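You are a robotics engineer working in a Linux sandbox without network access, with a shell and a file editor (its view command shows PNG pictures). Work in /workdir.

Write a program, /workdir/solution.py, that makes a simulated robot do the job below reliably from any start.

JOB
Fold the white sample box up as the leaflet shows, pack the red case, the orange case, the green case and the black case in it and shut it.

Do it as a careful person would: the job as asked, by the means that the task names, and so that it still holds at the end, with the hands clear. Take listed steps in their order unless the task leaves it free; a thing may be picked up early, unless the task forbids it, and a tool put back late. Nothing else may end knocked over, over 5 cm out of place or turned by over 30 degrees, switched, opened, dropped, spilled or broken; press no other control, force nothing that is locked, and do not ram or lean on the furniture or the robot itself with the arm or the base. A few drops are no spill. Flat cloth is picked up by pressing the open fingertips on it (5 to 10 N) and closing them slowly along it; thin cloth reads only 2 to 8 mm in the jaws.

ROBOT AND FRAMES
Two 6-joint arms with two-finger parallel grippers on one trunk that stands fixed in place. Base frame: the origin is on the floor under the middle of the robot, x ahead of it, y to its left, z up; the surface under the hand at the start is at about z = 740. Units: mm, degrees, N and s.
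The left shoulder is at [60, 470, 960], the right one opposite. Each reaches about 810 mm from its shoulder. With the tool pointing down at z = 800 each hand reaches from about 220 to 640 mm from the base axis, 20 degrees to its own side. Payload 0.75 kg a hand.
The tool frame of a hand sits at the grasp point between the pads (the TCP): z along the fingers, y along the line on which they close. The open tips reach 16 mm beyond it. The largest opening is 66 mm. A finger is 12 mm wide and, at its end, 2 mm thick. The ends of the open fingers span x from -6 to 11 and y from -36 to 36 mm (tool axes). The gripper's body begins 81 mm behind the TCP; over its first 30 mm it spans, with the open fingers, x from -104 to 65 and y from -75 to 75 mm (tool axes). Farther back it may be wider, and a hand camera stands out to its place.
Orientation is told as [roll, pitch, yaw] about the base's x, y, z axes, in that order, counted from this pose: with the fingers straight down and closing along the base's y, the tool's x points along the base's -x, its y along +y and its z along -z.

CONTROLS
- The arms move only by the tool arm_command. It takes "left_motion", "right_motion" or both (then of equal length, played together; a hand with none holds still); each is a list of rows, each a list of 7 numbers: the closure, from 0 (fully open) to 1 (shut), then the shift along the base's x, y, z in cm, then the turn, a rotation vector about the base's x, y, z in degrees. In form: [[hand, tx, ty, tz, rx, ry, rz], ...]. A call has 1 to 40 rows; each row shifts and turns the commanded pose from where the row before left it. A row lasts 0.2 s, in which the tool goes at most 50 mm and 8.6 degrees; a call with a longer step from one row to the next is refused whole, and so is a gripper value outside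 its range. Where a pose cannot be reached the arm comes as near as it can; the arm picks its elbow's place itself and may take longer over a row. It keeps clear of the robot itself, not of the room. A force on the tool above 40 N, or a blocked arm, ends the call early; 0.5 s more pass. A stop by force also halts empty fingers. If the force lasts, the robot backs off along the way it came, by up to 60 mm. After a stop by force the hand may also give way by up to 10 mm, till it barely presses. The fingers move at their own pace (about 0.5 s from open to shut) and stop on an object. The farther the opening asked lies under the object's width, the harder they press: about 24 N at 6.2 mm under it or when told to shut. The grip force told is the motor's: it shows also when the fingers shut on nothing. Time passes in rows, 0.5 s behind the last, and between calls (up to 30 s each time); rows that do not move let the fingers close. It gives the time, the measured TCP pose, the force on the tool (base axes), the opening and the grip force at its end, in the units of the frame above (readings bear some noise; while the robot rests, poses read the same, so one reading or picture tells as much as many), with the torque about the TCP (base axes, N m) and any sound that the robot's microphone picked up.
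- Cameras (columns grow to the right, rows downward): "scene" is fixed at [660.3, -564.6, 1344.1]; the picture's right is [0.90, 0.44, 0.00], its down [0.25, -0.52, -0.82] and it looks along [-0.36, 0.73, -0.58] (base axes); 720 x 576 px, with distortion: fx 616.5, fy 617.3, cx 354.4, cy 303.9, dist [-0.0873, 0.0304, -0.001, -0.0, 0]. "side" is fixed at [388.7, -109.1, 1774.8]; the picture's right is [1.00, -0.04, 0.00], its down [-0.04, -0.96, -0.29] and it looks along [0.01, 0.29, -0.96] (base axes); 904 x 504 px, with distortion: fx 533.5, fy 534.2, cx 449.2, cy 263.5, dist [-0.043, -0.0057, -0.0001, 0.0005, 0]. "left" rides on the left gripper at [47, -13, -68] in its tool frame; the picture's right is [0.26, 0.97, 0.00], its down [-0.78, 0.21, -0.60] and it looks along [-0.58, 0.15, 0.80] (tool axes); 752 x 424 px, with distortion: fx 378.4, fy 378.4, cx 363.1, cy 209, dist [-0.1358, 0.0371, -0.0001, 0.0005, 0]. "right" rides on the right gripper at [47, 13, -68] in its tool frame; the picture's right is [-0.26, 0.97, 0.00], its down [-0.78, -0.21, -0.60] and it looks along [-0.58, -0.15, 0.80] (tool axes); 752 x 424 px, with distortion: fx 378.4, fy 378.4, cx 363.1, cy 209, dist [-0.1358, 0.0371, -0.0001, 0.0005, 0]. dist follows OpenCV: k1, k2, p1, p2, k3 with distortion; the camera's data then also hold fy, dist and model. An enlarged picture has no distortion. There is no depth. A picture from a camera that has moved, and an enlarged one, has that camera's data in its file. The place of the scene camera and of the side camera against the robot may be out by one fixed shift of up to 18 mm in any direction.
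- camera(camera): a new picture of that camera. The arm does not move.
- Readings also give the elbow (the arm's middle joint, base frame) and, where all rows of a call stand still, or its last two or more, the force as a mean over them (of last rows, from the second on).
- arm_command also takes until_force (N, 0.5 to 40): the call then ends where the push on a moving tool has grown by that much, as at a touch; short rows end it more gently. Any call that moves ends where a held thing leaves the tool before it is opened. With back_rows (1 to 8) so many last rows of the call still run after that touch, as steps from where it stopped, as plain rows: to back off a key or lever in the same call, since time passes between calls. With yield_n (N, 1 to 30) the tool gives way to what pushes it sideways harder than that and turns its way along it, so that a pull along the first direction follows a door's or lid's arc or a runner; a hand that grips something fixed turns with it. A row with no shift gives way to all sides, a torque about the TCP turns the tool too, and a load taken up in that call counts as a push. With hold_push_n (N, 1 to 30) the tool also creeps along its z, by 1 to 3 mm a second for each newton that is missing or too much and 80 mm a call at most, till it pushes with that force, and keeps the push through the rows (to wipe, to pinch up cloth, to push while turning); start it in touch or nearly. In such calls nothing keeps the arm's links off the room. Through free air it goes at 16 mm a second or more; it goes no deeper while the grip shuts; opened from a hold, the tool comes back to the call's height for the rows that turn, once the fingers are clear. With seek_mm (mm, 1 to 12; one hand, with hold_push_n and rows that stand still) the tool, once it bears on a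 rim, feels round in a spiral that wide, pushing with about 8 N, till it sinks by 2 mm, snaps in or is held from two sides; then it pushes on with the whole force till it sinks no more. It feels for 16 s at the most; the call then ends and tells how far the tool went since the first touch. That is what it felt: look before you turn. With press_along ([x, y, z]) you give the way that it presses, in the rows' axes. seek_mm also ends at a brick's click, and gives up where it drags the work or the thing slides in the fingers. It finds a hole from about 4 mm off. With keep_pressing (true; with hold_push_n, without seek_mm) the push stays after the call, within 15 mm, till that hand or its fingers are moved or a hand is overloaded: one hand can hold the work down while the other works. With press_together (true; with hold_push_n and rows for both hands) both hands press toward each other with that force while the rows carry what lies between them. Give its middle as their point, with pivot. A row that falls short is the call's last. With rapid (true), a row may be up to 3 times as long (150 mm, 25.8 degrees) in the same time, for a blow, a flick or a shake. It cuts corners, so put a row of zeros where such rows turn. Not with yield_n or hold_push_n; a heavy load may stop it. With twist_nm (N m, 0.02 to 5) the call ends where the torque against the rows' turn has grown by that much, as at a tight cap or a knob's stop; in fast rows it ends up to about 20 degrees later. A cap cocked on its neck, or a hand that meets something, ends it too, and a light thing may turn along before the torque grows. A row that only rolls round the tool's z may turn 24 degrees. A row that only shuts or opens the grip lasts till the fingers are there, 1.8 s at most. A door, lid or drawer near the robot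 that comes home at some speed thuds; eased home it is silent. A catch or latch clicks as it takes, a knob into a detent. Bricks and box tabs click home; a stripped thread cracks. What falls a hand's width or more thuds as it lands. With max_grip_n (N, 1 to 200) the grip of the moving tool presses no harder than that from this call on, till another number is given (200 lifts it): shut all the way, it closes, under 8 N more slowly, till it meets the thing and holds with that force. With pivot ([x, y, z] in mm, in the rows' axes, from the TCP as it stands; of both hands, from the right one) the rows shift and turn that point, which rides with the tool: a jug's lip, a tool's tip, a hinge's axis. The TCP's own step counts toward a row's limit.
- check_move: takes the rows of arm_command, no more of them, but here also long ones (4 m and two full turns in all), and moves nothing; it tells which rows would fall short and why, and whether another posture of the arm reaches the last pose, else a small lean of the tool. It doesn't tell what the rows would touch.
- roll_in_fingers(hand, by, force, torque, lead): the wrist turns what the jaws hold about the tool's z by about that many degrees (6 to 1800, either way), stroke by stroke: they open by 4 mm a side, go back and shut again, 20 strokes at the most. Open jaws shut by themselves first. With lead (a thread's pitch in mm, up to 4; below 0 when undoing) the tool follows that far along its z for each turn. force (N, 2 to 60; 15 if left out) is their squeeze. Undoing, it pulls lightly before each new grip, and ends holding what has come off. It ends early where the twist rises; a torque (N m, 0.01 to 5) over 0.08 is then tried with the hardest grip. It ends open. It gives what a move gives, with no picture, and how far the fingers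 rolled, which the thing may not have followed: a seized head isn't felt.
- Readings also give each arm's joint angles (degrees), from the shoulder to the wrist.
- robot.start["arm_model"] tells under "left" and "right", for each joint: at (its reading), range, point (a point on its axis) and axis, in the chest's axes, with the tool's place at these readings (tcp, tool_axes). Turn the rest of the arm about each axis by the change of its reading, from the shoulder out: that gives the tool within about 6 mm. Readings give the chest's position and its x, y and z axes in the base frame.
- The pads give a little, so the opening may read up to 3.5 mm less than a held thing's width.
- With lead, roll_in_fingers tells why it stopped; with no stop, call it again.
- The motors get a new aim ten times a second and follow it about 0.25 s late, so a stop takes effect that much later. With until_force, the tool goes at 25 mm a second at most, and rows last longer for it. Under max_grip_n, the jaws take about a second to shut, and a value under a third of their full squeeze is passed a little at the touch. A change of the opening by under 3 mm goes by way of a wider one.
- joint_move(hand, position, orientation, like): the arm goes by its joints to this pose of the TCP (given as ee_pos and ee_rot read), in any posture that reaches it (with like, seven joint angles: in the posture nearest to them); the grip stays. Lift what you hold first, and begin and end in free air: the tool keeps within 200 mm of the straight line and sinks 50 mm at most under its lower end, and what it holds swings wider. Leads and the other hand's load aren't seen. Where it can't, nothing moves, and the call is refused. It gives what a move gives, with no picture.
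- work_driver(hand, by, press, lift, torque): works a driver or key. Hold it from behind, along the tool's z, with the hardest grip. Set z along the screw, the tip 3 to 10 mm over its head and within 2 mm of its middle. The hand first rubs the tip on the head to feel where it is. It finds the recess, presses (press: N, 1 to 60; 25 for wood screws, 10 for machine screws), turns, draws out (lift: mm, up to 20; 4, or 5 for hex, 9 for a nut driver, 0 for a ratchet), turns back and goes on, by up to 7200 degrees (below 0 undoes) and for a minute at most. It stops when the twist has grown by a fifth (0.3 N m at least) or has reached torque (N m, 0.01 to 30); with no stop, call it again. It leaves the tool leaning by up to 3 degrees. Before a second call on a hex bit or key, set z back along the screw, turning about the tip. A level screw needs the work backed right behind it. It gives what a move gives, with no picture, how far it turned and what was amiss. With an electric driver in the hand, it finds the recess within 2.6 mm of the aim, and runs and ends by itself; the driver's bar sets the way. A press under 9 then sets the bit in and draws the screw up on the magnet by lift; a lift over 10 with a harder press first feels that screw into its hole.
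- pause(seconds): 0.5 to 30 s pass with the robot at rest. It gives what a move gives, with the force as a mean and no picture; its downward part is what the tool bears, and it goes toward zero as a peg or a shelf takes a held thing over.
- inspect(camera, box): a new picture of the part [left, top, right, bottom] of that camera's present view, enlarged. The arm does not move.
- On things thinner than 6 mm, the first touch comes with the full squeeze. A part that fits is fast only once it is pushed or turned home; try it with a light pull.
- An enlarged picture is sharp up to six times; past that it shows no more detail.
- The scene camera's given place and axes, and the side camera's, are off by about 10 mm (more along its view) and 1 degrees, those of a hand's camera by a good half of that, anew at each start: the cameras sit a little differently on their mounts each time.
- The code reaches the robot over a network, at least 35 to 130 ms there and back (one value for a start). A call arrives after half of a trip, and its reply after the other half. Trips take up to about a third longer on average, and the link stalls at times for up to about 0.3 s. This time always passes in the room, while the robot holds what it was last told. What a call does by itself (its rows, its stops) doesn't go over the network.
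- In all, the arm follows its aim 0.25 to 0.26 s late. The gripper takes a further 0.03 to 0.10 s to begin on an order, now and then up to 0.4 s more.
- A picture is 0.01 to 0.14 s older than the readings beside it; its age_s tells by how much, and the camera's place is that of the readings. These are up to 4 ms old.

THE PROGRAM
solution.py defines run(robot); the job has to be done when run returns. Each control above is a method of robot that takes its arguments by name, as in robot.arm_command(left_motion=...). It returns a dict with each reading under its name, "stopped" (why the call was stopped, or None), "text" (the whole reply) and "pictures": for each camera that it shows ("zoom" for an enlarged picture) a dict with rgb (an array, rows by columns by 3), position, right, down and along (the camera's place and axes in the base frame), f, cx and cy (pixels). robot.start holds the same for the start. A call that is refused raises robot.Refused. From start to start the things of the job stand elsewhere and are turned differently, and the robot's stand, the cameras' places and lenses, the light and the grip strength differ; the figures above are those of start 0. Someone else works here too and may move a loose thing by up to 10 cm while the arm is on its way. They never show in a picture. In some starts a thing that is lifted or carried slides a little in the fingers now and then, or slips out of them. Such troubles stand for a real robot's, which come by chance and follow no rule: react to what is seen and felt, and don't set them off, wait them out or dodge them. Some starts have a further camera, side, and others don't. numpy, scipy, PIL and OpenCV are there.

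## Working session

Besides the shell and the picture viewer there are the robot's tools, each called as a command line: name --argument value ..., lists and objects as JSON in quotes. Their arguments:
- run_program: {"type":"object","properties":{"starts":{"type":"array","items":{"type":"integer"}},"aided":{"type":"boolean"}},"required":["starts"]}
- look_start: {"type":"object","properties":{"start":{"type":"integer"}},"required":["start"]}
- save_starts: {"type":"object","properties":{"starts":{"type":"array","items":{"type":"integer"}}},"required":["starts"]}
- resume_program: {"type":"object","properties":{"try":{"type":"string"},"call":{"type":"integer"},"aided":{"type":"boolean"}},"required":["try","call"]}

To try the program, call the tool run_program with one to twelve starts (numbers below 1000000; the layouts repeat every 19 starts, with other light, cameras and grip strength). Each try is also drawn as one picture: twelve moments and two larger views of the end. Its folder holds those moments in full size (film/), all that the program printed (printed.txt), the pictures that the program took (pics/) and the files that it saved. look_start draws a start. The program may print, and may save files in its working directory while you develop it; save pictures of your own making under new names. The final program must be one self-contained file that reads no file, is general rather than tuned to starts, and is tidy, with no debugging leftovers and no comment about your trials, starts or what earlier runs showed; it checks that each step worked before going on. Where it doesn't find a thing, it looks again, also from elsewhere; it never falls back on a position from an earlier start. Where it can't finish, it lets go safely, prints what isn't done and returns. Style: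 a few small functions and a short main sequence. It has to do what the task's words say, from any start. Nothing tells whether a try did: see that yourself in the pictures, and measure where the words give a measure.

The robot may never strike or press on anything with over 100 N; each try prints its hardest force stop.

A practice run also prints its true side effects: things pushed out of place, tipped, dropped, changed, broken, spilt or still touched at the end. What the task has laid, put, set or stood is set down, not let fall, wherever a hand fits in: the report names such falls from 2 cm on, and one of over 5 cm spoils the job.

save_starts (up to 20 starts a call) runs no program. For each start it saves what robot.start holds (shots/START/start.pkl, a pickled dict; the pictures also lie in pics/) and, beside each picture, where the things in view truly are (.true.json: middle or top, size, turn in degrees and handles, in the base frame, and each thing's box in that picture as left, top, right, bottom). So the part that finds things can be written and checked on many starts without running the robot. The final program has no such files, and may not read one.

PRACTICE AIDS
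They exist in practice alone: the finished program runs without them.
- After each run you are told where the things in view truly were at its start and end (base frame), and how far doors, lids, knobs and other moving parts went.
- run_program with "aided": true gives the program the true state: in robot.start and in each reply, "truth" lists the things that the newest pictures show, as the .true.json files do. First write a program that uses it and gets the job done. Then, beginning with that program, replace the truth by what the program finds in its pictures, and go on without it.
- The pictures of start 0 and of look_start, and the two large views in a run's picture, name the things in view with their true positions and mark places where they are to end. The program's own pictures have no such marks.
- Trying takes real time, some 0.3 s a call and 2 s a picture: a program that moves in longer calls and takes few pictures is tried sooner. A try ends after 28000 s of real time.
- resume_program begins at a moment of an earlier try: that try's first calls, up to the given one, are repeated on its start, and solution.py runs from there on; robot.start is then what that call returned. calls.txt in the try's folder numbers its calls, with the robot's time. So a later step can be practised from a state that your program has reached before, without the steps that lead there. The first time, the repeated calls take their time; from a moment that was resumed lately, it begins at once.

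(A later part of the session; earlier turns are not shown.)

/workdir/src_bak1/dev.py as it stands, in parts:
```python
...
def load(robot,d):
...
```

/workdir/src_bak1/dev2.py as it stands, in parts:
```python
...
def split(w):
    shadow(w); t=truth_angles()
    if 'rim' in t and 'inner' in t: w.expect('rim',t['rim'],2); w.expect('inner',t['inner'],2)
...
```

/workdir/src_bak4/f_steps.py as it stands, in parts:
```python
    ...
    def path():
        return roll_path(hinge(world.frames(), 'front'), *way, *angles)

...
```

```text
truly, at the start (base frame, mm): white sample box middle [431.0, 242.0, 741.0], turned 79.0 degrees; case middle [614.0, 90.0, 748.0], turned 28.0 degrees; white sample box inside top [429.0, 242.0, 743.0], turned 79.0 degrees; case middle [506.0, -109.0, 748.0], turned -69.0 degrees; case middle [591.0, -34.0, 748.0], turned 31.0 degrees; case middle [370.0, 59.0, 748.0], turned 150.0 degrees; box leaflet middle [530.0, 561.0, 873.0], turned -50.0 degrees; white sample box right side middle [452.0, 348.0, 741.0], turned to 0.0 degrees (shut 90.0, open 0.0); white sample box right back ear middle [364.0, 366.0, 741.0], turned to 0.0 degrees (shut 90.0, open 0.0); white sample box left side middle [409.0, 136.0, 741.0], turned to 0.0 degrees (shut 90.0, open 0.0); white sample box left back ear middle [321.0, 154.0, 741.0], turned to 0.0 degrees (shut 90.0, open 0.0); white sample box right front ear middle [543.0, 329.0, 741.0], turned to -0.0 degrees (shut 90.0, open 0.0); white sample box back wall middle [342.0, 260.0, 741.0], turned to -0.0 degrees (shut 90.0, open 0.0); white sample box left front ear middle [500.0, 118.0, 741.0], turned to -0.0 degrees (shut 90.0, open 0.0); white sample box right lid wing middle [275.0, 374.0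, 741.0], turned to 0.0 degrees (shut 90.0, open 0.0); white sample box front wall middle [520.0, 224.0, 741.0], turned to -0.0 degrees (shut 90.0, open 0.0)
truly, at the end (base frame, mm): white sample box middle [437.0, 61.0, 741.0], turned 2.0 degrees; case middle [406.0, 94.0, 751.0], turned -89.0 degrees; white sample box inside top [437.0, 63.0, 743.0], turned 2.0 degrees; case middle [472.0, 97.0, 751.0], turned -88.0 degrees; case middle [475.0, 47.0, 751.0], turned -177.0 degrees; case middle [408.0, 47.0, 751.0], turned -178.0 degrees; box leaflet middle [530.0, 561.0, 873.0], turned -50.0 degrees; white sample box left back ear middle [373.0, 125.0, 763.0], turned to 89.3 degrees (shut 90.0, open 0.0); white sample box back wall middle [435.0, 132.0, 763.0], turned to 87.3 degrees (shut 90.0, open 0.0); white sample box right back ear middle [497.0, 129.0, 763.0], turned to 89.3 degrees (shut 90.0, open 0.0); white sample box left lid wing middle [355.0, 64.0, 765.0], turned to 90.0 degrees (shut 90.0, open 0.0); white sample box lid middle [437.0, 68.0, 781.0], turned to 95.7 degrees (shut 90.0, open 0.0); white sample box left side middle [350.0, 59.0, 763.0], turned to 89.7 degrees (shut 90.0, open 0.0); white sample box right lid wing middle [519.0, 69.0, 765.0], turned to 90.4 degrees (shut 90.0, open 0.0)
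truly, parts that move: white sample box right side turns from 90 (shut) to 0 (open) degrees: 0 at the start, 0 to 146.2 on the way, 89.7 at the end; white sample box right back ear turns from 90 (shut) to 0 (open) degrees: 0 at the start, -27.9 to 151.2 on the way, 89.3 at the end; white sample box left side turns from 90 (shut) to 0 (open) degrees: 0 at the start, 0 to 140.4 on the way, 89.7 at the end; white sample box left back ear turns from 90 (shut) to 0 (open) degrees: 0 at the start, -12.6 to 152.2 on the way, 89.3 at the end; white sample box right front ear turns from 90 (shut) to 0 (open) degrees: -0 at the start, -27.9 to 145.3 on the way, 89.5 at the end; white sample box back wall turns from 90 (shut) to 0 (open) degrees: -0 at the start, -0.6 to 90.6 on the way, 87.3 at the end; white sample box left front ear turns from 90 (shut) to 0 (open) degrees: -0 at the start, -12.6 to 146.7 on the way, 89.5 at the end; white sample box right lid wing turns from 90 (shut) to 0 (open) degrees: 0 at the start, 0 to 157.7 on the way, 90.4 at the end
The box is folded, packed and shut.

start 1005: the program ran to its end; ended at 1256 s after 620 calls; force stops 1, the hardest at 40 N; side effects: none; picture: runs/085_start1005/film.png
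truly, at the start (base frame, mm): white sample box middle [448.0, 89.0, 741.0], turned 171.0 degrees; case middle [587.0, -205.0, 748.0], turned 12.0 degrees; white sample box inside top [448.0, 87.0, 743.0], turned 171.0 degrees; case middle [447.0, -242.0, 748.0], turned -74.0 degrees; case middle [331.0, -237.0, 748.0], turned 124.0 degrees; case middle [534.0, -321.0, 748.0], turned 36.0 degrees; white sample box lid flap middle [408.0, -165.0, 741.0], turned to 0.0 degrees (shut 90.0, open 0.0); white sample box left lid wing middle [517.0, -103.0, 741.0], turned to 0.0 degrees (shut 90.0, open 0.0); white sample box lid middle [420.0, -85.0, 741.0], turned to 0.0 degrees (shut 90.0, open 0.0); white sample box right back ear middle [328.0, 17.0, 741.0], turned to 0.0 degrees (shut 90.0, open 0.0); white sample box right side middle [342.0, 106.0, 741.0], turned to 0.0 degrees (shut 90.0, open 0.0); white sample box right lid wing middle [323.0, -72.0, 741.0], turned to 0.0 degrees (shut 90.0, open 0.0); white sample box right front ear middle [356.0, 198.0, 741.0], turned to -0.0 degrees (shut 90.0, open 0.0); white sample box back wall middle [434.0, -1.0, 741.0], turned to -0.0 degrees (shut 90.0, open 0.0); white sample box left back ear middle [541.0, -17.0, 741.0], turned to 0.0 degrees (shut 90.0, open 0.0); white sample box front wall middle [463.0, 178.0, 741.0], turned to -0.0 degrees (shut 90.0, open 0.0)
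truly, at the end (base frame, mm): white sample box middle [426.0, 65.0, 741.0], turned 7.0 degrees; white sample box inside top [425.0, 66.0, 743.0], turned 7.0 degrees; white sample box left back ear middle [356.0, 123.0, 763.0], turned to 89.3 degrees (shut 90.0, open 0.0); white sample box back wall middle [417.0, 134.0, 763.0], turned to 87.2 degrees (shut 90.0, open 0.0); white sample box right back ear middle [479.0, 138.0, 763.0], turned to 89.3 degrees (shut 90.0, open 0.0); white sample box lid middle [425.0, 72.0, 781.0], turned to 95.7 degrees (shut 90.0, open 0.0); white sample box left lid wing middle [343.0, 60.0, 765.0], turned to 88.1 degrees (shut 90.0, open 0.0); white sample box left side middle [340.0, 54.0, 763.0], turned to 89.7 degrees (shut 90.0, open 0.0); white sample box right lid wing middle [506.0, 80.0, 765.0], turned to 92.5 degrees (shut 90.0, open 0.0); white sample box right side middle [512.0, 75.0, 763.0], turned to 89.7 degrees (shut 90.0, open 0.0)
truly, parts that move: white sample box lid flap turns from 90 (shut) to 0 (open) degrees: 0 at the start, 0 to 108.7 on the way, 83.8 at the end; white sample box left lid wing turns from 90 (shut) to 0 (open) degrees: 0 at the start, 0 to 154.7 on the way, 88.1 at the end; white sample box lid turns from 90 (shut) to 0 (open) degrees: 0 at the start, -0.9 to 95.7 on the way, 95.7 at the end; white sample box right back ear turns from 90 (shut) to 0 (open) degrees: 0 at the start, -22.8 to 149.7 on the way, 89.3 at the end; white sample box right side turns from 90 (shut) to 0 (open) degrees: 0 at the start, 0 to 143.8 on the way, 89.7 at the end; white sample box right lid wing turns from 90 (shut) to 0 (open) degrees: 0 at the start, 0 to 159 on the way, 92.5 at the end; white sample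 box right front ear turns from 90 (shut) to 0 (open) degrees: -0 at the start, -22.8 to 146.4 on the way, 89.5 at the end; white sample box back wall turns from 90 (shut) to 0 (open) degrees: -0 at the start, -0.6 to 90.6 on the way, 87.2 at the end
The box is folded, packed and shut.

start 1006: the program ran to its end; ended at 1127 s after 545 calls; force stops 1, the hardest at 40 N; side effects: none; picture: runs/085_start1006/film.png
truly, at the start (base frame, mm): white sample box middle [404.0, 214.0, 741.0], turned 31.0 degrees; case middle [617.0, 96.0, 748.0], turned -80.0 degrees; white sample box inside top [403.0, 216.0, 743.0], turned 31.0 degrees; case middle [542.0, -77.0, 748.0], turned 33.0 degrees; case middle [657.0, -128.0, 748.0], turned 2.0 degrees; case middle [413.0, -58.0, 748.0], turned -4.0 degrees; white sample box left side middle [311.0, 158.0, 741.0], turned to 0.0 degrees (shut 90.0, open 0.0); white sample box back wall middle [356.0, 292.0, 741.0], turned to -0.0 degrees (shut 90.0, open 0.0); white sample box left back ear middle [265.0, 235.0, 741.0], turned to 0.0 degrees (shut 90.0, open 0.0); white sample box front wall middle [451.0, 137.0, 741.0], turned to -0.0 degrees (shut 90.0, open 0.0); white sample box left front ear middle [360.0, 79.0, 741.0], turned to -0.0 degrees (shut 90.0, open 0.0); white sample box wall top middle [464.0, 116.0, 741.0], turned to -0.0 degrees (shut 90.0, open 0.0); white sample box right side middle [496.0, 271.0, 741.0], turned to 0.0 degrees (shut 90.0, open 0.0); white sample box right back ear middle [449.0, 347.0, 741.0], turned to 0.0 degrees (shut 90.0, open 0.0); white sample box inner wall middle [477.0, 95.0, 741.0], turned to 0.0 degrees (shut 90.0, open 0.0); white sample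 box lid middle [312.0, 365.0, 741.0], turned to -0.0 degrees (shut 90.0, open 0.0)
truly, at the end (base frame, mm): white sample box middle [430.0, 61.0, 741.0], turned 7.0 degrees; case middle [387.0, 94.0, 751.0], turned 85.0 degrees; white sample box inside top [430.0, 63.0, 743.0], turned 7.0 degrees; case middle [462.0, 100.0, 751.0], turned -83.0 degrees; case middle [398.0, 41.0, 751.0], turned -174.0 degrees; case middle [465.0, 49.0, 751.0], turned 7.0 degrees; box leaflet middle [628.0, 419.0, 873.0], turned -51.0 degrees; white sample box left back ear middle [361.0, 119.0, 763.0], turned to 89.3 degrees (shut 90.0, open 0.0); white sample box back wall middle [422.0, 131.0, 763.0], turned to 87.2 degrees (shut 90.0, open 0.0); white sample box right back ear middle [484.0, 134.0, 763.0], turned to 89.3 degrees (shut 90.0, open 0.0); white sample box lid middle [429.0, 68.0, 781.0], turned to 95.5 degrees (shut 90.0, open 0.0); white sample box left lid wing middle [348.0, 57.0, 765.0], turned to 90.1 degrees (shut 90.0, open 0.0); white sample box left side middle [344.0, 51.0, 763.0], turned to 89.7 degrees (shut 90.0, open 0.0); white sample box right lid wing middle [512.0, 76.0, 765.0], turned to 87.5 degrees (shut 90.0, open 0.0); white sample box right side middle [516.0, 71.0, 763.0], turned to 89.7 degrees (shut 90.0, open 0.0)
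truly, parts that move: white sample box left side turns from 90 (shut) to 0 (open) degrees: 0 at the start, 0 to 144.8 on the way, 89.7 at the end; white sample box back wall turns from 90 (shut) to 0 (open) degrees: -0 at the start, -0.4 to 90.6 on the way, 87.2 at the end; white sample box left back ear turns from 90 (shut) to 0 (open) degrees: 0 at the start, -24.5 to 162.2 on the way, 89.3 at the end; white sample box front wall turns from 90 (shut) to 0 (open) degrees: -0 at the start, -0.1 to 90.4 on the way, 89.3 at the end; white sample box left front ear turns from 90 (shut) to 0 (open) degrees: -0 at the start, -24.5 to 145.8 on the way, 89.5 at the end; white sample box wall top turns from 90 (shut) to 0 (open) degrees: -0 at the start, -0 to 97.3 on the way, 90.2 at the end; white sample box right side turns from 90 (shut) to 0 (open) degrees: 0 at the start, 0 to 150.6 on the way, 89.7 at the end; white sample box right back ear turns from 90 (shut) to 0 (open) degrees: 0 at the start, -46.3 to 153.4 on the way, 89.3 at the end
The box is folded, packed and shut.

start 1007: the program ran to its end; ended at 1034 s after 555 calls; force stops 2, the hardest at 40 N; side effects: none; picture: runs/085_start1007/film.png
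truly, at the start (base frame, mm): white sample box middle [356.0, 299.0, 741.0], turned 34.0 degrees; case middle [430.0, -50.0, 748.0], turned 120.0 degrees; white sample box inside top [355.0, 301.0, 743.0], turned 34.0 degrees; case middle [616.0, 78.0, 748.0], turned -78.0 degrees; case middle [488.0, -157.0, 748.0], turned 27.0 degrees; case middle [350.0, 34.0, 748.0], turned 108.0 degrees; white sample box left front ear middle [319.0, 162.0, 741.0], turned to -0.0 degrees (shut 90.0, open 0.0); white sample box front wall middle [407.0, 224.0, 741.0], turned to -0.0 degrees (shut 90.0, open 0.0); white sample box left side middle [267.0, 238.0, 741.0], turned to 0.0 degrees (shut 90.0, open 0.0); white sample box wall top middle [421.0, 203.0, 741.0], turned to -0.0 degrees (shut 90.0, open 0.0); white sample box inner wall middle [435.0, 183.0, 741.0], turned to 0.0 degrees (shut 90.0, open 0.0); white sample box back wall middle [305.0, 374.0, 741.0], turned to -0.0 degrees (shut 90.0, open 0.0); white sample box left back ear middle [217.0, 313.0, 741.0], turned to 0.0 degrees (shut 90.0, open 0.0); white sample box right front ear middle [498.0, 283.0, 741.0], turned to -0.0 degrees (shut 90.0, open 0.0); white sample box right side middle [446.0, 360.0, 741.0], turned to 0.0 degrees (shut 90.0, open 0.0); white sample box right back ear middle [395.0, 434.0, 741.0], turned to 0.0 degrees (shut 90.0, open 0.0)
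truly, at the end (base frame, mm): white sample box middle [428.0, 62.0, 741.0], turned 6.0 degrees; case middle [394.0, 91.0, 751.0], turned 97.0 degrees; white sample box inside top [428.0, 64.0, 743.0], turned 6.0 degrees; case middle [461.0, 101.0, 751.0], turned 5.0 degrees; case middle [466.0, 48.0, 751.0], turned -83.0 degrees; case middle [398.0, 42.0, 751.0], turned 96.0 degrees; box leaflet middle [561.0, 492.0, 873.0], turned -49.0 degrees; white sample box left back ear middle [359.0, 121.0, 763.0], turned to 89.3 degrees (shut 90.0, open 0.0); white sample box back wall middle [421.0, 132.0, 763.0], turned to 87.2 degrees (shut 90.0, open 0.0); white sample box right back ear middle [483.0, 134.0, 763.0], turned to 89.3 degrees (shut 90.0, open 0.0); white sample box lid middle [427.0, 69.0, 781.0], turned to 95.6 degrees (shut 90.0, open 0.0); white sample box left lid wing middle [346.0, 58.0, 765.0], turned to 89.5 degrees (shut 90.0, open 0.0); white sample box left side middle [342.0, 53.0, 763.0], turned to 89.7 degrees (shut 90.0, open 0.0); white sample box right lid wing middle [510.0, 76.0, 765.0], turned to 87.5 degrees (shut 90.0, open 0.0); white sample box right side middle [514.0, 71.0, 763.0], turned to 89.7 degrees (shut 90.0, open 0.0)
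truly, parts that move: white sample box left front ear turns from 90 (shut) to 0 (open) degrees: -0 at the start, -5.6 to 146.3 on the way, 89.5 at the end; white sample box front wall turns from 90 (shut) to 0 (open) degrees: -0 at the start, -0.1 to 90.4 on the way, 89.4 at the end; white sample box left side turns from 90 (shut) to 0 (open) degrees: 0 at the start, 0 to 137.1 on the way, 89.7 at the end; white sample box wall top turns from 90 (shut) to 0 (open) degrees: -0 at the start, -0 to 81.3 on the way, 80.8 at the end; white sample box inner wall turns from 90 (shut) to 0 (open) degrees: 0 at the start, -5 to 112.9 on the way, 98.1 at the end; white sample box back wall turns from 90 (shut) to 0 (open) degrees: -0 at the start, -0.3 to 90.6 on the way, 87.2 at the end; white sample box left back ear turns from 90 (shut) to 0 (open) degrees: 0 at the start, -5.6 to 151.2 on the way, 89.3 at the end; white sample box right front ear turns from 90 (shut) to 0 (open) degrees: -0 at the start, -25.7 to 134.3 on the way, 89.5 at the end
The box is folded, packed and shut.

start 1008: the program ran to its end; ended at 1234 s after 640 calls; force stops 1, the hardest at 40 N; side effects: none; picture: runs/085_start1008/film.png
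truly, at the start (base frame, mm): white sample box middle [389.0, 82.0, 741.0], turned -12.0 degrees; case middle [350.0, -318.0, 748.0], turned -83.0 degrees; white sample box inside top [390.0, 84.0, 743.0], turned -12.0 degrees; case middle [487.0, -347.0, 748.0], turned 65.0 degrees; case middle [564.0, -251.0, 748.0], turned 138.0 degrees; case middle [295.0, -386.0, 748.0], turned 80.0 degrees; white sample box front wall middle [371.0, -6.0, 741.0], turned to -0.0 degrees (shut 90.0, open 0.0); white sample box wall top middle [366.0, -31.0, 741.0], turned to -0.0 degrees (shut 90.0, open 0.0); white sample box inner wall middle [361.0, -55.0, 741.0], turned to 0.0 degrees (shut 90.0, open 0.0); white sample box left front ear middle [265.0, 13.0, 741.0], turned to -0.0 degrees (shut 90.0, open 0.0); white sample box left side middle [283.0, 104.0, 741.0], turned to 0.0 degrees (shut 90.0, open 0.0); white sample box right front ear middle [476.0, -30.0, 741.0], turned to -0.0 degrees (shut 90.0, open 0.0); white sample box right side middle [495.0, 60.0, 741.0], turned to 0.0 degrees (shut 90.0, open 0.0); white sample box back wall middle [408.0, 171.0, 741.0], turned to -0.0 degrees (shut 90.0, open 0.0); white sample box left back ear middle [302.0, 193.0, 741.0], turned to 0.0 degrees (shut 90.0, open 0.0); white sample box right back ear middle [513.0, 149.0, 741.0], turned to 0.0 degrees (shut 90.0, open 0.0)
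truly, at the end (base frame, mm): white sample box middle [428.0, 64.0, 741.0], turned 6.0 degrees; case middle [392.0, 97.0, 751.0], turned -85.0 degrees; white sample box inside top [428.0, 65.0, 743.0], turned 6.0 degrees; case middle [461.0, 101.0, 751.0], turned -84.0 degrees; case middle [398.0, 41.0, 751.0], turned 95.0 degrees; case middle [466.0, 48.0, 751.0], turned -84.0 degrees; white sample box left back ear middle [359.0, 123.0, 763.0], turned to 89.3 degrees (shut 90.0, open 0.0); white sample box back wall middle [420.0, 133.0, 763.0], turned to 87.2 degrees (shut 90.0, open 0.0); white sample box right back ear middle [483.0, 136.0, 763.0], turned to 89.3 degrees (shut 90.0, open 0.0); white sample box lid middle [427.0, 71.0, 781.0], turned to 95.5 degrees (shut 90.0, open 0.0); white sample box left lid wing middle [346.0, 60.0, 765.0], turned to 89.8 degrees (shut 90.0, open 0.0); white sample box left side middle [342.0, 54.0, 763.0], turned to 89.7 degrees (shut 90.0, open 0.0); white sample box right lid wing middle [509.0, 78.0, 765.0], turned to 91.1 degrees (shut 90.0, open 0.0); white sample box right side middle [514.0, 73.0, 763.0], turned to 89.7 degrees (shut 90.0, open 0.0)
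truly, parts that move: white sample box front wall turns from 90 (shut) to 0 (open) degrees: -0 at the start, -0.2 to 90.1 on the way, 89.3 at the end; white sample box wall top turns from 90 (shut) to 0 (open) degrees: -0 at the start, -0 to 91.1 on the way, 89.7 at the end; white sample box inner wall turns from 90 (shut) to 0 (open) degrees: 0 at the start, -7 to 108.9 on the way, 89.3 at the end; white sample box left front ear turns from 90 (shut) to 0 (open) degrees: -0 at the start, -25.9 to 145.4 on the way, 89.5 at the end; white sample box left side turns from 90 (shut) to 0 (open) degrees: 0 at the start, 0 to 144.9 on the way, 89.7 at the end; white sample box right front ear turns from 90 (shut) to 0 (open) degrees: -0 at the start, -18.4 to 143.5 on the way, 89.5 at the end; white sample box right side turns from 90 (shut) to 0 (open) degrees: 0 at the start, 0 to 142.3 on the way, 89.7 at the end; white sample box back wall turns from 90 (shut) to 0 (open) degrees: -0 at the start, -0.5 to 90.6 on the way, 87.2 at the end
The box is folded, packed and shut.

start 1009: the program ran to its end; ended at 1148 s after 581 calls; force stops 0; side effects: none; picture: runs/085_start1009/film.png
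truly, at the start (base frame, mm): white sample box middle [395.0, 187.0, 741.0], turned 58.0 degrees; case middle [609.0, 96.0, 748.0], turned -73.0 degrees; white sample box inside top [394.0, 188.0, 743.0], turned 58.0 degrees; case middle [322.0, 13.0, 748.0], turned -127.0 degrees; case middle [440.0, -96.0, 748.0], turned -160.0 degrees; case middle [579.0, -37.0, 748.0], turned 42.0 degrees; white sample box back wall middle [318.0, 235.0, 741.0], turned to -0.0 degrees (shut 90.0, open 0.0); white sample box right back ear middle [375.0, 326.0, 741.0], turned to 0.0 degrees (shut 90.0, open 0.0); white sample box right side middle [452.0, 279.0, 741.0], turned to 0.0 degrees (shut 90.0, open 0.0); white sample box lid middle [245.0, 279.0, 741.0], turned to 0.0 degrees (shut 90.0, open 0.0); white sample box left back ear middle [262.0, 142.0, 741.0], turned to 0.0 degrees (shut 90.0, open 0.0); white sample box left side middle [339.0, 95.0, 741.0], turned to 0.0 degrees (shut 90.0, open 0.0); white sample box front wall middle [473.0, 140.0, 741.0], turned to -0.0 degrees (shut 90.0, open 0.0); white sample box right lid wing middle [294.0, 364.0, 741.0], turned to 0.0 degrees (shut 90.0, open 0.0); white sample box left lid wing middle [191.0, 197.0, 741.0], turned to 0.0 degrees (shut 90.0, open 0.0); white sample box wall top middle [494.0, 127.0, 741.0], turned to -0.0 degrees (shut 90.0, open 0.0)
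truly, at the end (base frame, mm): white sample box middle [426.0, 68.0, 741.0], turned 4.0 degrees; case middle [392.0, 104.0, 751.0], turned -86.0 degrees; white sample box inside top [426.0, 69.0, 743.0], turned 4.0 degrees; case middle [460.0, 110.0, 751.0], turned 94.0 degrees; case middle [396.0, 53.0, 751.0], turned 94.0 degrees; case middle [465.0, 57.0, 751.0], turned -176.0 degrees; box leaflet middle [441.0, 577.0, 873.0], turned -51.0 degrees; white sample box left back ear middle [360.0, 129.0, 763.0], turned to 89.3 degrees (shut 90.0, open 0.0); white sample box back wall middle [422.0, 138.0, 763.0], turned to 87.2 degrees (shut 90.0, open 0.0); white sample box right back ear middle [484.0, 138.0, 763.0], turned to 89.4 degrees (shut 90.0, open 0.0); white sample box lid middle [426.0, 75.0, 781.0], turned to 95.6 degrees (shut 90.0, open 0.0); white sample box left lid wing middle [344.0, 67.0, 765.0], turned to 89.3 degrees (shut 90.0, open 0.0); white sample box left side middle [340.0, 62.0, 763.0], turned to 89.7 degrees (shut 90.0, open 0.0); white sample box right lid wing middle [508.0, 78.0, 765.0], turned to 88.5 degrees (shut 90.0, open 0.0); white sample box right side middle [513.0, 74.0, 763.0], turned to 90.0 degrees (shut 90.0, open 0.0)
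truly, parts that move: white sample box back wall turns from 90 (shut) to 0 (open) degrees: -0 at the start, -0.4 to 90.6 on the way, 87.2 at the end; white sample box right back ear turns from 90 (shut) to 0 (open) degrees: 0 at the start, -39.9 to 152.7 on the way, 89.4 at the end; white sample box right side turns from 90 (shut) to 0 (open) degrees: 0 at the start, 0 to 149.9 on the way, 90 at the end; white sample box lid turns from 90 (shut) to 0 (open) degrees: 0 at the start, -0.4 to 95.7 on the way, 95.6 at the end; white sample box left back ear turns from 90 (shut) to 0 (open) degrees: 0 at the start, -21.5 to 150.3 on the way, 89.3 at the end; white sample box left side turns from 90 (shut) to 0 (open) degrees: 0 at the start, 0 to 143.7 on the way, 89.7 at the end; white sample box front wall turns from 90 (shut) to 0 (open) degrees: -0 at the start, -1 to 90 on the way, 89.3 at the end; white sample box right lid wing turns from 90 (shut) to 0 (open) degrees: 0 at the start, 0 to 157.8 on the way, 88.5 at the end
The box is folded, packed and shut.

start 1010: the program ran to its end; ended at 1109 s after 605 calls; force stops 3, the hardest at 40 N; side effects: none; picture: runs/085_start1010/film.png
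truly, at the start (base frame, mm): white sample box middle [343.0, 183.0, 741.0], turned 60.0 degrees; case middle [511.0, -56.0, 748.0], turned 40.0 degrees; white sample box inside top [342.0, 184.0, 743.0], turned 60.0 degrees; case middle [595.0, 125.0, 748.0], turned -33.0 degrees; case middle [413.0, -26.0, 748.0], turned 163.0 degrees; case middle [576.0, -194.0, 748.0], turned 42.0 degrees; white sample box front wall middle [422.0, 137.0, 741.0], turned to -0.0 degrees (shut 90.0, open 0.0); white sample box wall top middle [443.0, 124.0, 741.0], turned to -0.0 degrees (shut 90.0, open 0.0); white sample box inner wall middle [464.0, 112.0, 741.0], turned to 0.0 degrees (shut 90.0, open 0.0); white sample box right side middle [398.0, 276.0, 741.0], turned to 0.0 degrees (shut 90.0, open 0.0); white sample box right front ear middle [478.0, 229.0, 741.0], turned to -0.0 degrees (shut 90.0, open 0.0); white sample box left side middle [289.0, 90.0, 741.0], turned to 0.0 degrees (shut 90.0, open 0.0); white sample box left front ear middle [369.0, 43.0, 741.0], turned to -0.0 degrees (shut 90.0, open 0.0); white sample box back wall middle [265.0, 229.0, 741.0], turned to -0.0 degrees (shut 90.0, open 0.0); white sample box right back ear middle [321.0, 322.0, 741.0], turned to 0.0 degrees (shut 90.0, open 0.0); white sample box left back ear middle [211.0, 136.0, 741.0], turned to 0.0 degrees (shut 90.0, open 0.0)
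truly, at the end (base frame, mm): white sample box middle [435.0, 57.0, 741.0], turned 7.0 degrees; case middle [399.0, 90.0, 751.0], turned -83.0 degrees; white sample box inside top [435.0, 58.0, 743.0], turned 7.0 degrees; case middle [466.0, 99.0, 751.0], turned -83.0 degrees; case middle [405.0, 37.0, 751.0], turned -83.0 degrees; case middle [473.0, 44.0, 751.0], turned -82.0 degrees; box leaflet middle [548.0, 448.0, 873.0], turned -46.0 degrees; white sample box left back ear middle [365.0, 115.0, 763.0], turned to 89.4 degrees (shut 90.0, open 0.0); white sample box back wall middle [426.0, 126.0, 763.0], turned to 87.2 degrees (shut 90.0, open 0.0); white sample box right back ear middle [489.0, 129.0, 763.0], turned to 89.3 degrees (shut 90.0, open 0.0); white sample box lid middle [434.0, 64.0, 781.0], turned to 95.7 degrees (shut 90.0, open 0.0); white sample box left lid wing middle [352.0, 52.0, 765.0], turned to 87.6 degrees (shut 90.0, open 0.0); white sample box left side middle [349.0, 46.0, 763.0], turned to 90.3 degrees (shut 90.0, open 0.0)
truly, parts that move: white sample box front wall turns from 90 (shut) to 0 (open) degrees: -0 at the start, -0.1 to 89.8 on the way, 89.3 at the end; white sample box wall top turns from 90 (shut) to 0 (open) degrees: -0 at the start, -0.1 to 94.2 on the way, 93.9 at the end; white sample box inner wall turns from 90 (shut) to 0 (open) degrees: 0 at the start, -1.8 to 106 on the way, 85.2 at the end; white sample box right side turns from 90 (shut) to 0 (open) degrees: 0 at the start, 0 to 136.3 on the way, 89.7 at the end; white sample box right front ear turns from 90 (shut) to 0 (open) degrees: -0 at the start, -5.1 to 144.9 on the way, 89.5 at the end; white sample box left side turns from 90 (shut) to 0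 (open) degrees: 0 at the start, 0 to 153 on the way, 90.3 at the end; white sample box left front ear turns from 90 (shut) to 0 (open) degrees: -0 at the start, -53.5 to 145.7 on the way, 89.5 at the end; white sample box back wall turns from 90 (shut) to 0 (open) degrees: -0 at the start, -0.5 to 90.6 on the way, 87.2 at the end
The box is folded, packed and shut.

start 1011: the program ran to its end; ended at 1166 s after 593 calls; force stops 2, the hardest at 40 N; side effects: none; picture: runs/085_start1011/film.png
truly, at the start (base frame, mm): white sample box middle [361.0, 115.0, 741.0], turned 35.0 degrees; case middle [580.0, -141.0, 748.0], turned 159.0 degrees; white sample box inside top [360.0, 117.0, 743.0], turned 35.0 degrees; case middle [544.0, -23.0, 748.0], turned 53.0 degrees; case middle [506.0, -97.0, 748.0], turned 97.0 degrees; case middle [625.0, 75.0, 748.0], turned 104.0 degrees; white sample box left front ear middle [325.0, -22.0, 741.0], turned to -0.0 degrees (shut 90.0, open 0.0); white sample box back wall middle [309.0, 190.0, 741.0], turned to -0.0 degrees (shut 90.0, open 0.0); white sample box right back ear middle [398.0, 251.0, 741.0], turned to 0.0 degrees (shut 90.0, open 0.0); white sample box right side middle [450.0, 177.0, 741.0], turned to 0.0 degrees (shut 90.0, open 0.0); white sample box inner wall middle [441.0, 0.0, 741.0], turned to 0.0 degrees (shut 90.0, open 0.0); white sample box wall top middle [427.0, 20.0, 741.0], turned to -0.0 degrees (shut 90.0, open 0.0); white sample box lid middle [261.0, 260.0, 741.0], turned to 0.0 degrees (shut 90.0, open 0.0); white sample box right lid wing middle [340.0, 318.0, 741.0], turned to 0.0 degrees (shut 90.0, open 0.0); white sample box front wall middle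 [413.0, 41.0, 741.0], turned to -0.0 degrees (shut 90.0, open 0.0); white sample box left side middle [272.0, 54.0, 741.0], turned to 0.0 degrees (shut 90.0, open 0.0)
truly, at the end (base frame, mm): white sample box middle [430.0, 60.0, 741.0], turned 6.0 degrees; case middle [391.0, 97.0, 751.0], turned 7.0 degrees; white sample box inside top [429.0, 62.0, 743.0], turned 6.0 degrees; case middle [461.0, 100.0, 751.0], turned -84.0 degrees; case middle [399.0, 41.0, 751.0], turned 96.0 degrees; case middle [467.0, 44.0, 751.0], turned 5.0 degrees; box leaflet middle [602.0, 421.0, 873.0], turned -43.0 degrees; white sample box left back ear middle [361.0, 120.0, 763.0], turned to 89.3 degrees (shut 90.0, open 0.0); white sample box back wall middle [423.0, 130.0, 763.0], turned to 87.3 degrees (shut 90.0, open 0.0); white sample box right back ear middle [485.0, 132.0, 763.0], turned to 89.3 degrees (shut 90.0, open 0.0); white sample box lid middle [429.0, 67.0, 781.0], turned to 95.6 degrees (shut 90.0, open 0.0); white sample box left lid wing middle [348.0, 57.0, 765.0], turned to 90.2 degrees (shut 90.0, open 0.0); white sample box left side middle [343.0, 52.0, 763.0], turned to 89.7 degrees (shut 90.0, open 0.0); white sample box right lid wing middle [511.0, 73.0, 765.0], turned to 87.5 degrees (shut 90.0, open 0.0); white sample box right side middle [516.0, 68.0, 763.0], turned to 89.7 degrees (shut 90.0, open 0.0)
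truly, parts that move: white sample box left front ear turns from 90 (shut) to 0 (open) degrees: -0 at the start, -6 to 145 on the way, 89.5 at the end; white sample box back wall turns from 90 (shut) to 0 (open) degrees: -0 at the start, -0.4 to 90.6 on the way, 87.3 at the end; white sample box right back ear turns from 90 (shut) to 0 (open) degrees: 0 at the start, -38.8 to 152.3 on the way, 89.3 at the end; white sample box right side turns from 90 (shut) to 0 (open) degrees: 0 at the start, 0 to 149 on the way, 89.7 at the end; white sample box inner wall turns from 90 (shut) to 0 (open) degrees: 0 at the start, -6.5 to 109.2 on the way, 87.7 at the end; white sample box wall top turns from 90 (shut) to 0 (open) degrees: -0 at the start, -0 to 96.4 on the way, 91.4 at the end; white sample box lid turns from 90 (shut) to 0 (open) degrees: 0 at the start, -0.7 to 95.7 on the way, 95.6 at the end; white sample box right lid wing turns from 90 (shut) to 0 (open) degrees: 0 at the start, 0 to 155.7 on the way, 87.5 at the end
The box is folded, packed and shut.

start 1012: the program ran to its end; ended at 1150 s after 594 calls; force stops 2, the hardest at 40 N; side effects: none; picture: runs/085_start1012/film.png
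truly, at the start (base frame, mm): white sample box middle [326.0, 283.0, 741.0], turned 58.0 degrees; case middle [464.0, 71.0, 748.0], turned -120.0 degrees; white sample box inside top [324.0, 284.0, 743.0], turned 58.0 degrees; case middle [562.0, 18.0, 748.0], turned 98.0 degrees; case middle [601.0, -193.0, 748.0], turned -54.0 degrees; case middle [363.0, 31.0, 748.0], turned -172.0 degrees; white sample box front wall middle [403.0, 235.0, 741.0], turned to -0.0 degrees (shut 90.0, open 0.0); white sample box wall top middle [424.0, 222.0, 741.0], turned to -0.0 degrees (shut 90.0, open 0.0); white sample box right side middle [383.0, 375.0, 741.0], turned to 0.0 degrees (shut 90.0, open 0.0); white sample box right front ear middle [462.0, 326.0, 741.0], turned to -0.0 degrees (shut 90.0, open 0.0); white sample box inner wall middle [445.0, 209.0, 741.0], turned to 0.0 degrees (shut 90.0, open 0.0); white sample box back wall middle [249.0, 331.0, 741.0], turned to -0.0 degrees (shut 90.0, open 0.0); white sample box left side middle [269.0, 191.0, 741.0], turned to 0.0 degrees (shut 90.0, open 0.0); white sample box right back ear middle [306.0, 422.0, 741.0], turned to 0.0 degrees (shut 90.0, open 0.0); white sample box left front ear middle [348.0, 143.0, 741.0], turned to -0.0 degrees (shut 90.0, open 0.0); box leaflet middle [547.0, 484.0, 873.0], turned -37.0 degrees
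truly, at the end (base frame, mm): white sample box middle [432.0, 64.0, 741.0], turned 5.0 degrees; case middle [399.0, 102.0, 751.0], turned -83.0 degrees; white sample box inside top [432.0, 66.0, 743.0], turned 5.0 degrees; case middle [466.0, 104.0, 751.0], turned 94.0 degrees; case middle [403.0, 46.0, 751.0], turned -86.0 degrees; case middle [471.0, 49.0, 751.0], turned 94.0 degrees; box leaflet middle [547.0, 484.0, 873.0], turned -37.0 degrees; white sample box left back ear middle [365.0, 124.0, 763.0], turned to 89.3 degrees (shut 90.0, open 0.0); white sample box back wall middle [426.0, 134.0, 763.0], turned to 87.3 degrees (shut 90.0, open 0.0); white sample box right back ear middle [489.0, 135.0, 763.0], turned to 89.3 degrees (shut 90.0, open 0.0); white sample box lid middle [432.0, 71.0, 781.0], turned to 95.7 degrees (shut 90.0, open 0.0); white sample box left lid wing middle [350.0, 62.0, 765.0], turned to 90.2 degrees (shut 90.0, open 0.0); white sample box left side middle [346.0, 56.0, 763.0], turned to 89.7 degrees (shut 90.0, open 0.0); white sample box right lid wing middle [513.0, 76.0, 765.0], turned to 92.9 degrees (shut 90.0, open 0.0); white sample box right side middle [519.0, 71.0, 763.0], turned to 89.7 degrees (shut 90.0, open 0.0)
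truly, parts that move: white sample box front wall turns from 90 (shut) to 0 (open) degrees: -0 at the start, -0.2 to 90 on the way, 89.3 at the end; white sample box wall top turns from 90 (shut) to 0 (open) degrees: -0 at the start, -0.1 to 89.4 on the way, 89.2 at the end; white sample box right side turns from 90 (shut) to 0 (open) degrees: 0 at the start, 0 to 149.8 on the way, 89.7 at the end; white sample box right front ear turns from 90 (shut) to 0 (open) degrees: -0 at the start, -41.2 to 146.3 on the way, 89.5 at the end; white sample box inner wall turns from 90 (shut) to 0 (open) degrees: 0 at the start, -1.6 to 108.6 on the way, 89.8 at the end; white sample box back wall turns from 90 (shut) to 0 (open) degrees: -0 at the start, -0.3 to 90.6 on the way, 87.3 at the end; white sample box left side turns from 90 (shut) to 0 (open) degrees: 0 at the start, 0 to 141.5 on the way, 89.7 at the end; white sample box right back ear turns from 90 (shut) to 0 (open) degrees: 0 at the start, -41.1 to 152.4 on the way, 89.3 at the end
The box is folded, packed and shut.
```

```bash
cd /workdir && ls runs/085_start1003 runs/085_start1003/film | tr '\n' ' '; echo; ls runs/085_start1003/pics | tail -6 | tr '\n' ' '; echo; sed -n '1,4p' runs/085_start1003/calls.txt | cut -c1-200; cat runs/085_*/calls.txt | grep -iE "stop|heard|thud|click|left the" | sed -E 's/[0-9.]+/N/g' | cut -c1-140 | sort | uniq -c | sort -rn | head; for d in runs/085_*; do echo -n "$(basename $d): "; grep -iE "stop|left the" $d/calls.txt | cut -c1-90 | tr '\n' ';' | cut -c1-420; echo; done
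```

```text
runs/085_start1003: calls.txt film film.png pics printed.txt solution.py  runs/085_start1003/film: 00_0s.png 01_33s.png 02_85s.png 03_133s.png 04_200s.png 05_289s.png 06_407s.png 07_563s.png 08_774s.png 09_910s.png 10_1075s.png 11_1180s.png 
637_left.json 637_left.png 638_scene.json 638_scene.png 639_side.json 639_side.png 
1 3.3 s arm_command
2 4.0 s joint_move
3 5.9 s arm_command
4 6.7 s joint_move
085_start1001: 
085_start1002: 
085_start1003: 
085_start1004: 
085_start1005: 
085_start1006: 
085_start1007: 
085_start1008: 
085_start1009: 
085_start1010: 
085_start1011: 
085_start1012: 
```

View /workdir/runs/085_start1003/film.png

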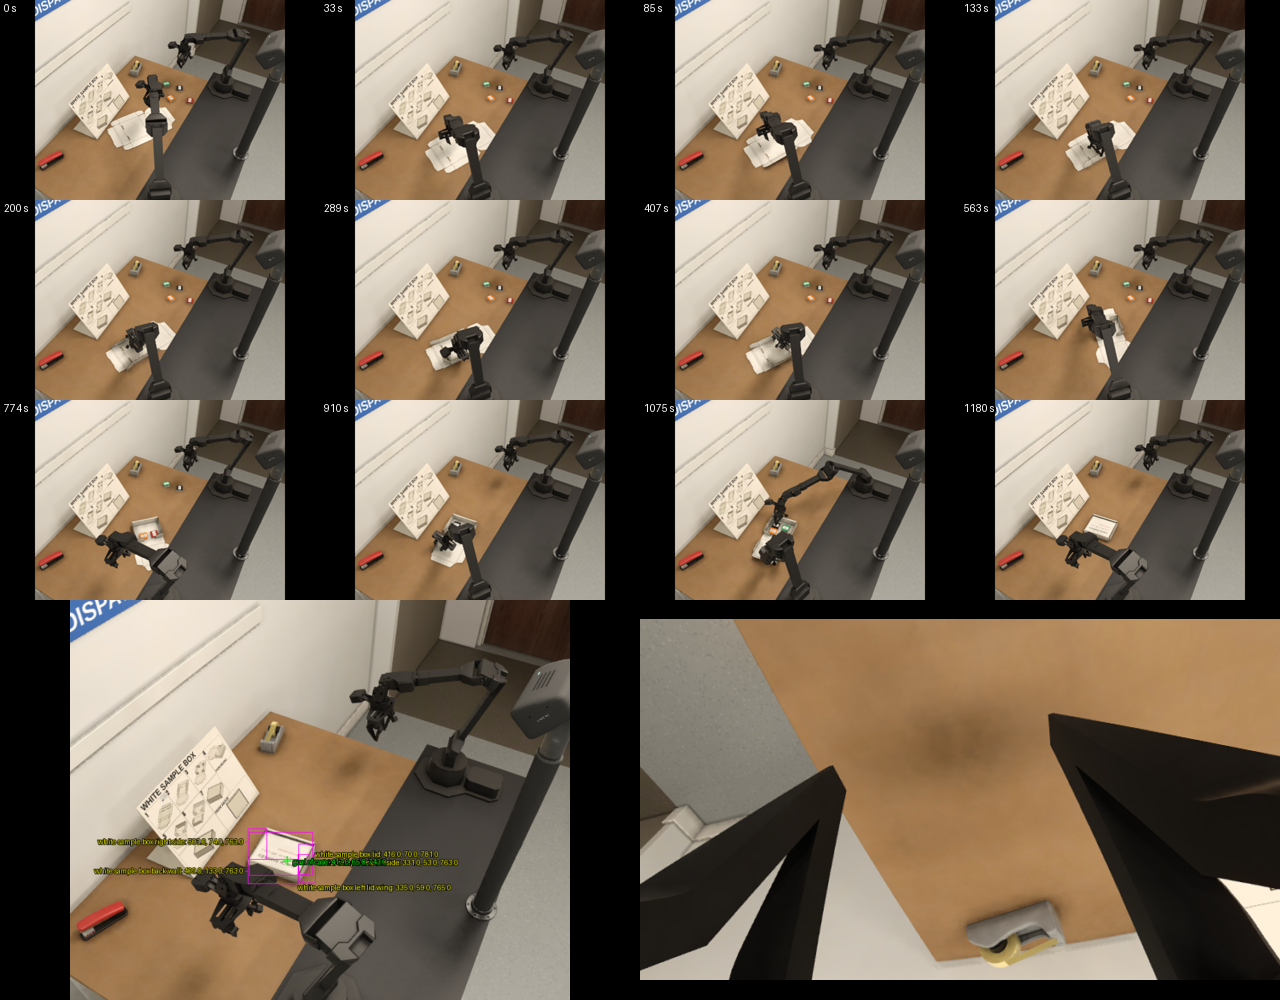

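```bash
cd /workdir && cat > t52.py <<'E'
import glob,json,cv2,numpy as np,os
def crop(f,c=(428,65,765),r=135):
    j=json.load(open(f[:-3]+'json')); j=j.get('camera',j) if isinstance(j.get('camera',0),dict) else j
    im=cv2.imread(f); p=np.array(c)-j['position']; z=p@j['along']; u=j['cx']+j['f']*(p@j['right'])/z; v=j['cy']+j['f']*(p@j['down'])/z; s=150/(j['f']*r/z)
    o=cv2.warpAffine(im,np.array([[s,0,150-s*u],[0,s,120-s*v]]),(300,240),flags=cv2.INTER_CUBIC); cv2.putText(o,f[14:18]+' '+os.path.basename(f)[:-4],(3,14),0,.5,(0,0,255),1); return o
T=[crop(sorted(glob.glob(d+'/pics/*_scene.png'))[-1]) for d in sorted(glob.glob('runs/085_*'))]
for n in (1003,1005):
    Z=sorted(glob.glob('runs/085_start%d/pics/*zoom*.png'%n)); T+=[crop(f) for f in Z[-2:]]
cv2.imwrite('v/m.png',np.vstack([np.hstack(T[i:i+4]) for i in range(0,16,4)]))
E
python3 t52.py || { cat runs/085_start1003/pics/638_scene.json; ls runs/085_start1003/pics | tail -40; }; cmp solution.py runs/085_start1003/solution.py && echo same; cat runs/085_*/printed.txt | sort | uniq -c
```

```text
same
     12 The box is folded, packed and shut.
```

View /workdir/v/m.png

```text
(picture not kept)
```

```bash
cd /workdir; for n in 1003 1005; do ls runs/085_start$n/pics/*.png | tail -12 | xargs -n1 basename | tr '\n' ' '; ls runs/085_start$n/film | tail -4 | tr '\n' ' '; echo; done; python3 - <<'E'
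import glob,cv2,numpy as np
R=[]
for n in (1003,1005):
    T=[]
    for f in sorted(glob.glob('runs/085_start%d/film/*.png'%n))[-4:]:
        im=cv2.imread(f); h,w=im.shape[:2]; o=cv2.resize(im[int(.2*h):int(.85*h),int(.2*w):int(.72*w)],(400,400),interpolation=cv2.INTER_CUBIC); cv2.putText(o,'%d %s'%(n,f.split('/')[-1]),(3,14),0,.5,(0,0,255),1); T.append(o)
    R.append(np.hstack(T))
cv2.imwrite('v/trays.png',np.vstack(R))
E
cmp solution.py final_v1.py && echo unchanged; grep -nE "print\(|open\(|import |#D|truth" solution.py
```

```text
531_left.png 541_left.png 551_left.png 561_left.png 570_left.png 579_left.png 600_left.png 603_right.png 636_left.png 637_left.png 638_scene.png 639_side.png 08_774s.png 09_910s.png 10_1075s.png 11_1180s.png 
560_left.png 570_left.png 581_left.png 590_left.png 600_left.png 609_left.png 630_left.png 633_right.png 667_left.png 668_left.png 669_scene.png 670_side.png 08_850s.png 09_998s.png 10_1167s.png 11_1256s.png 
unchanged
2:import contextlib
3:import functools
4:import itertools
5:import re
7:import cv2
8:import numpy as np
9:from scipy.optimize import linear_sum_assignment
1923:            print(f'Not done: could not {purpose} ({trouble}), so the later steps are left undone too.')
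1926:    print('The box is folded, packed and shut.')
```

View /workdir/v/trays.png

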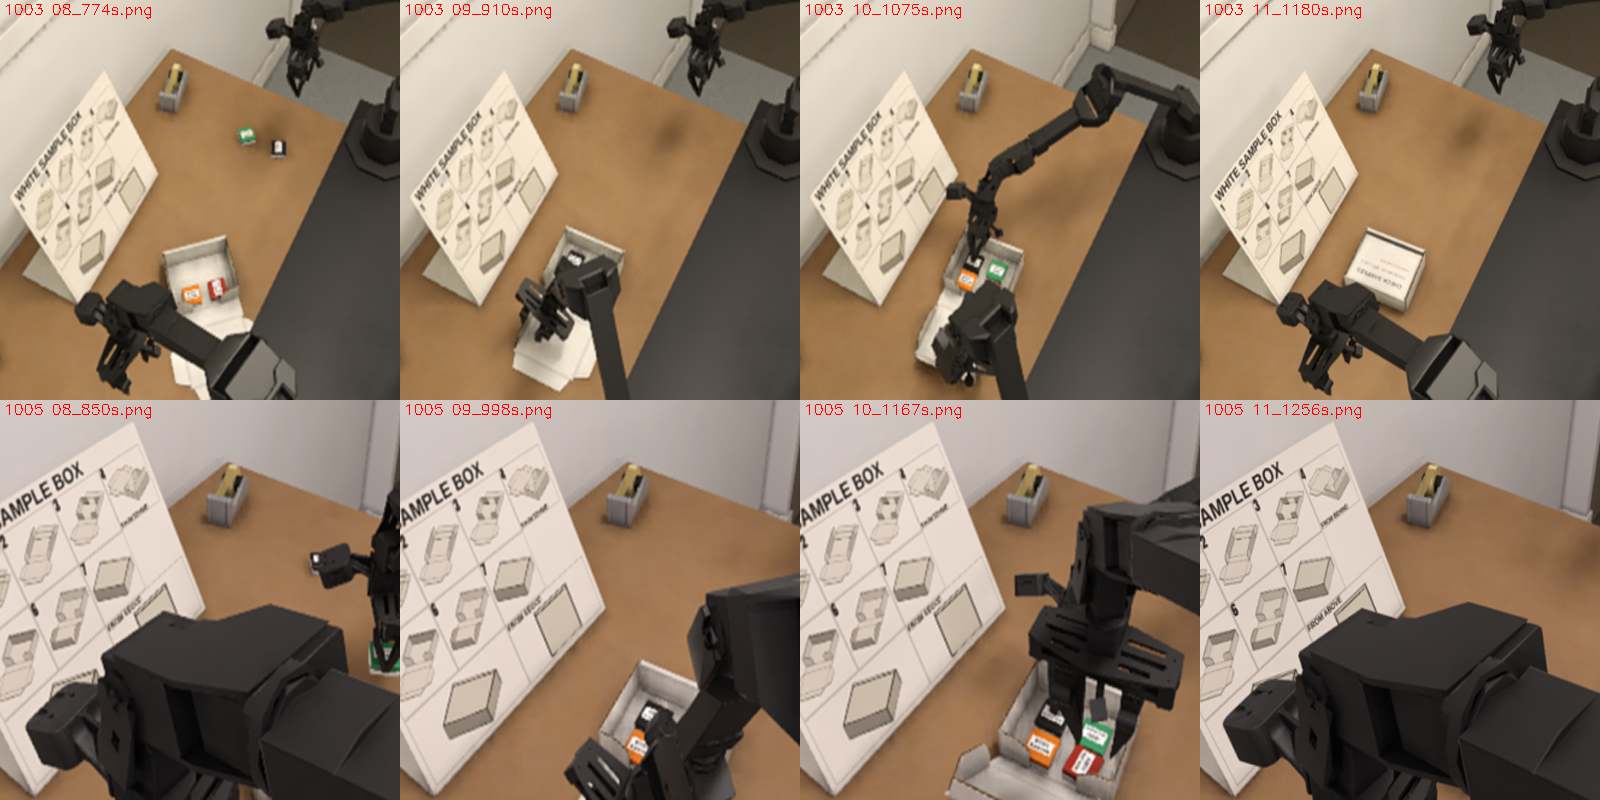

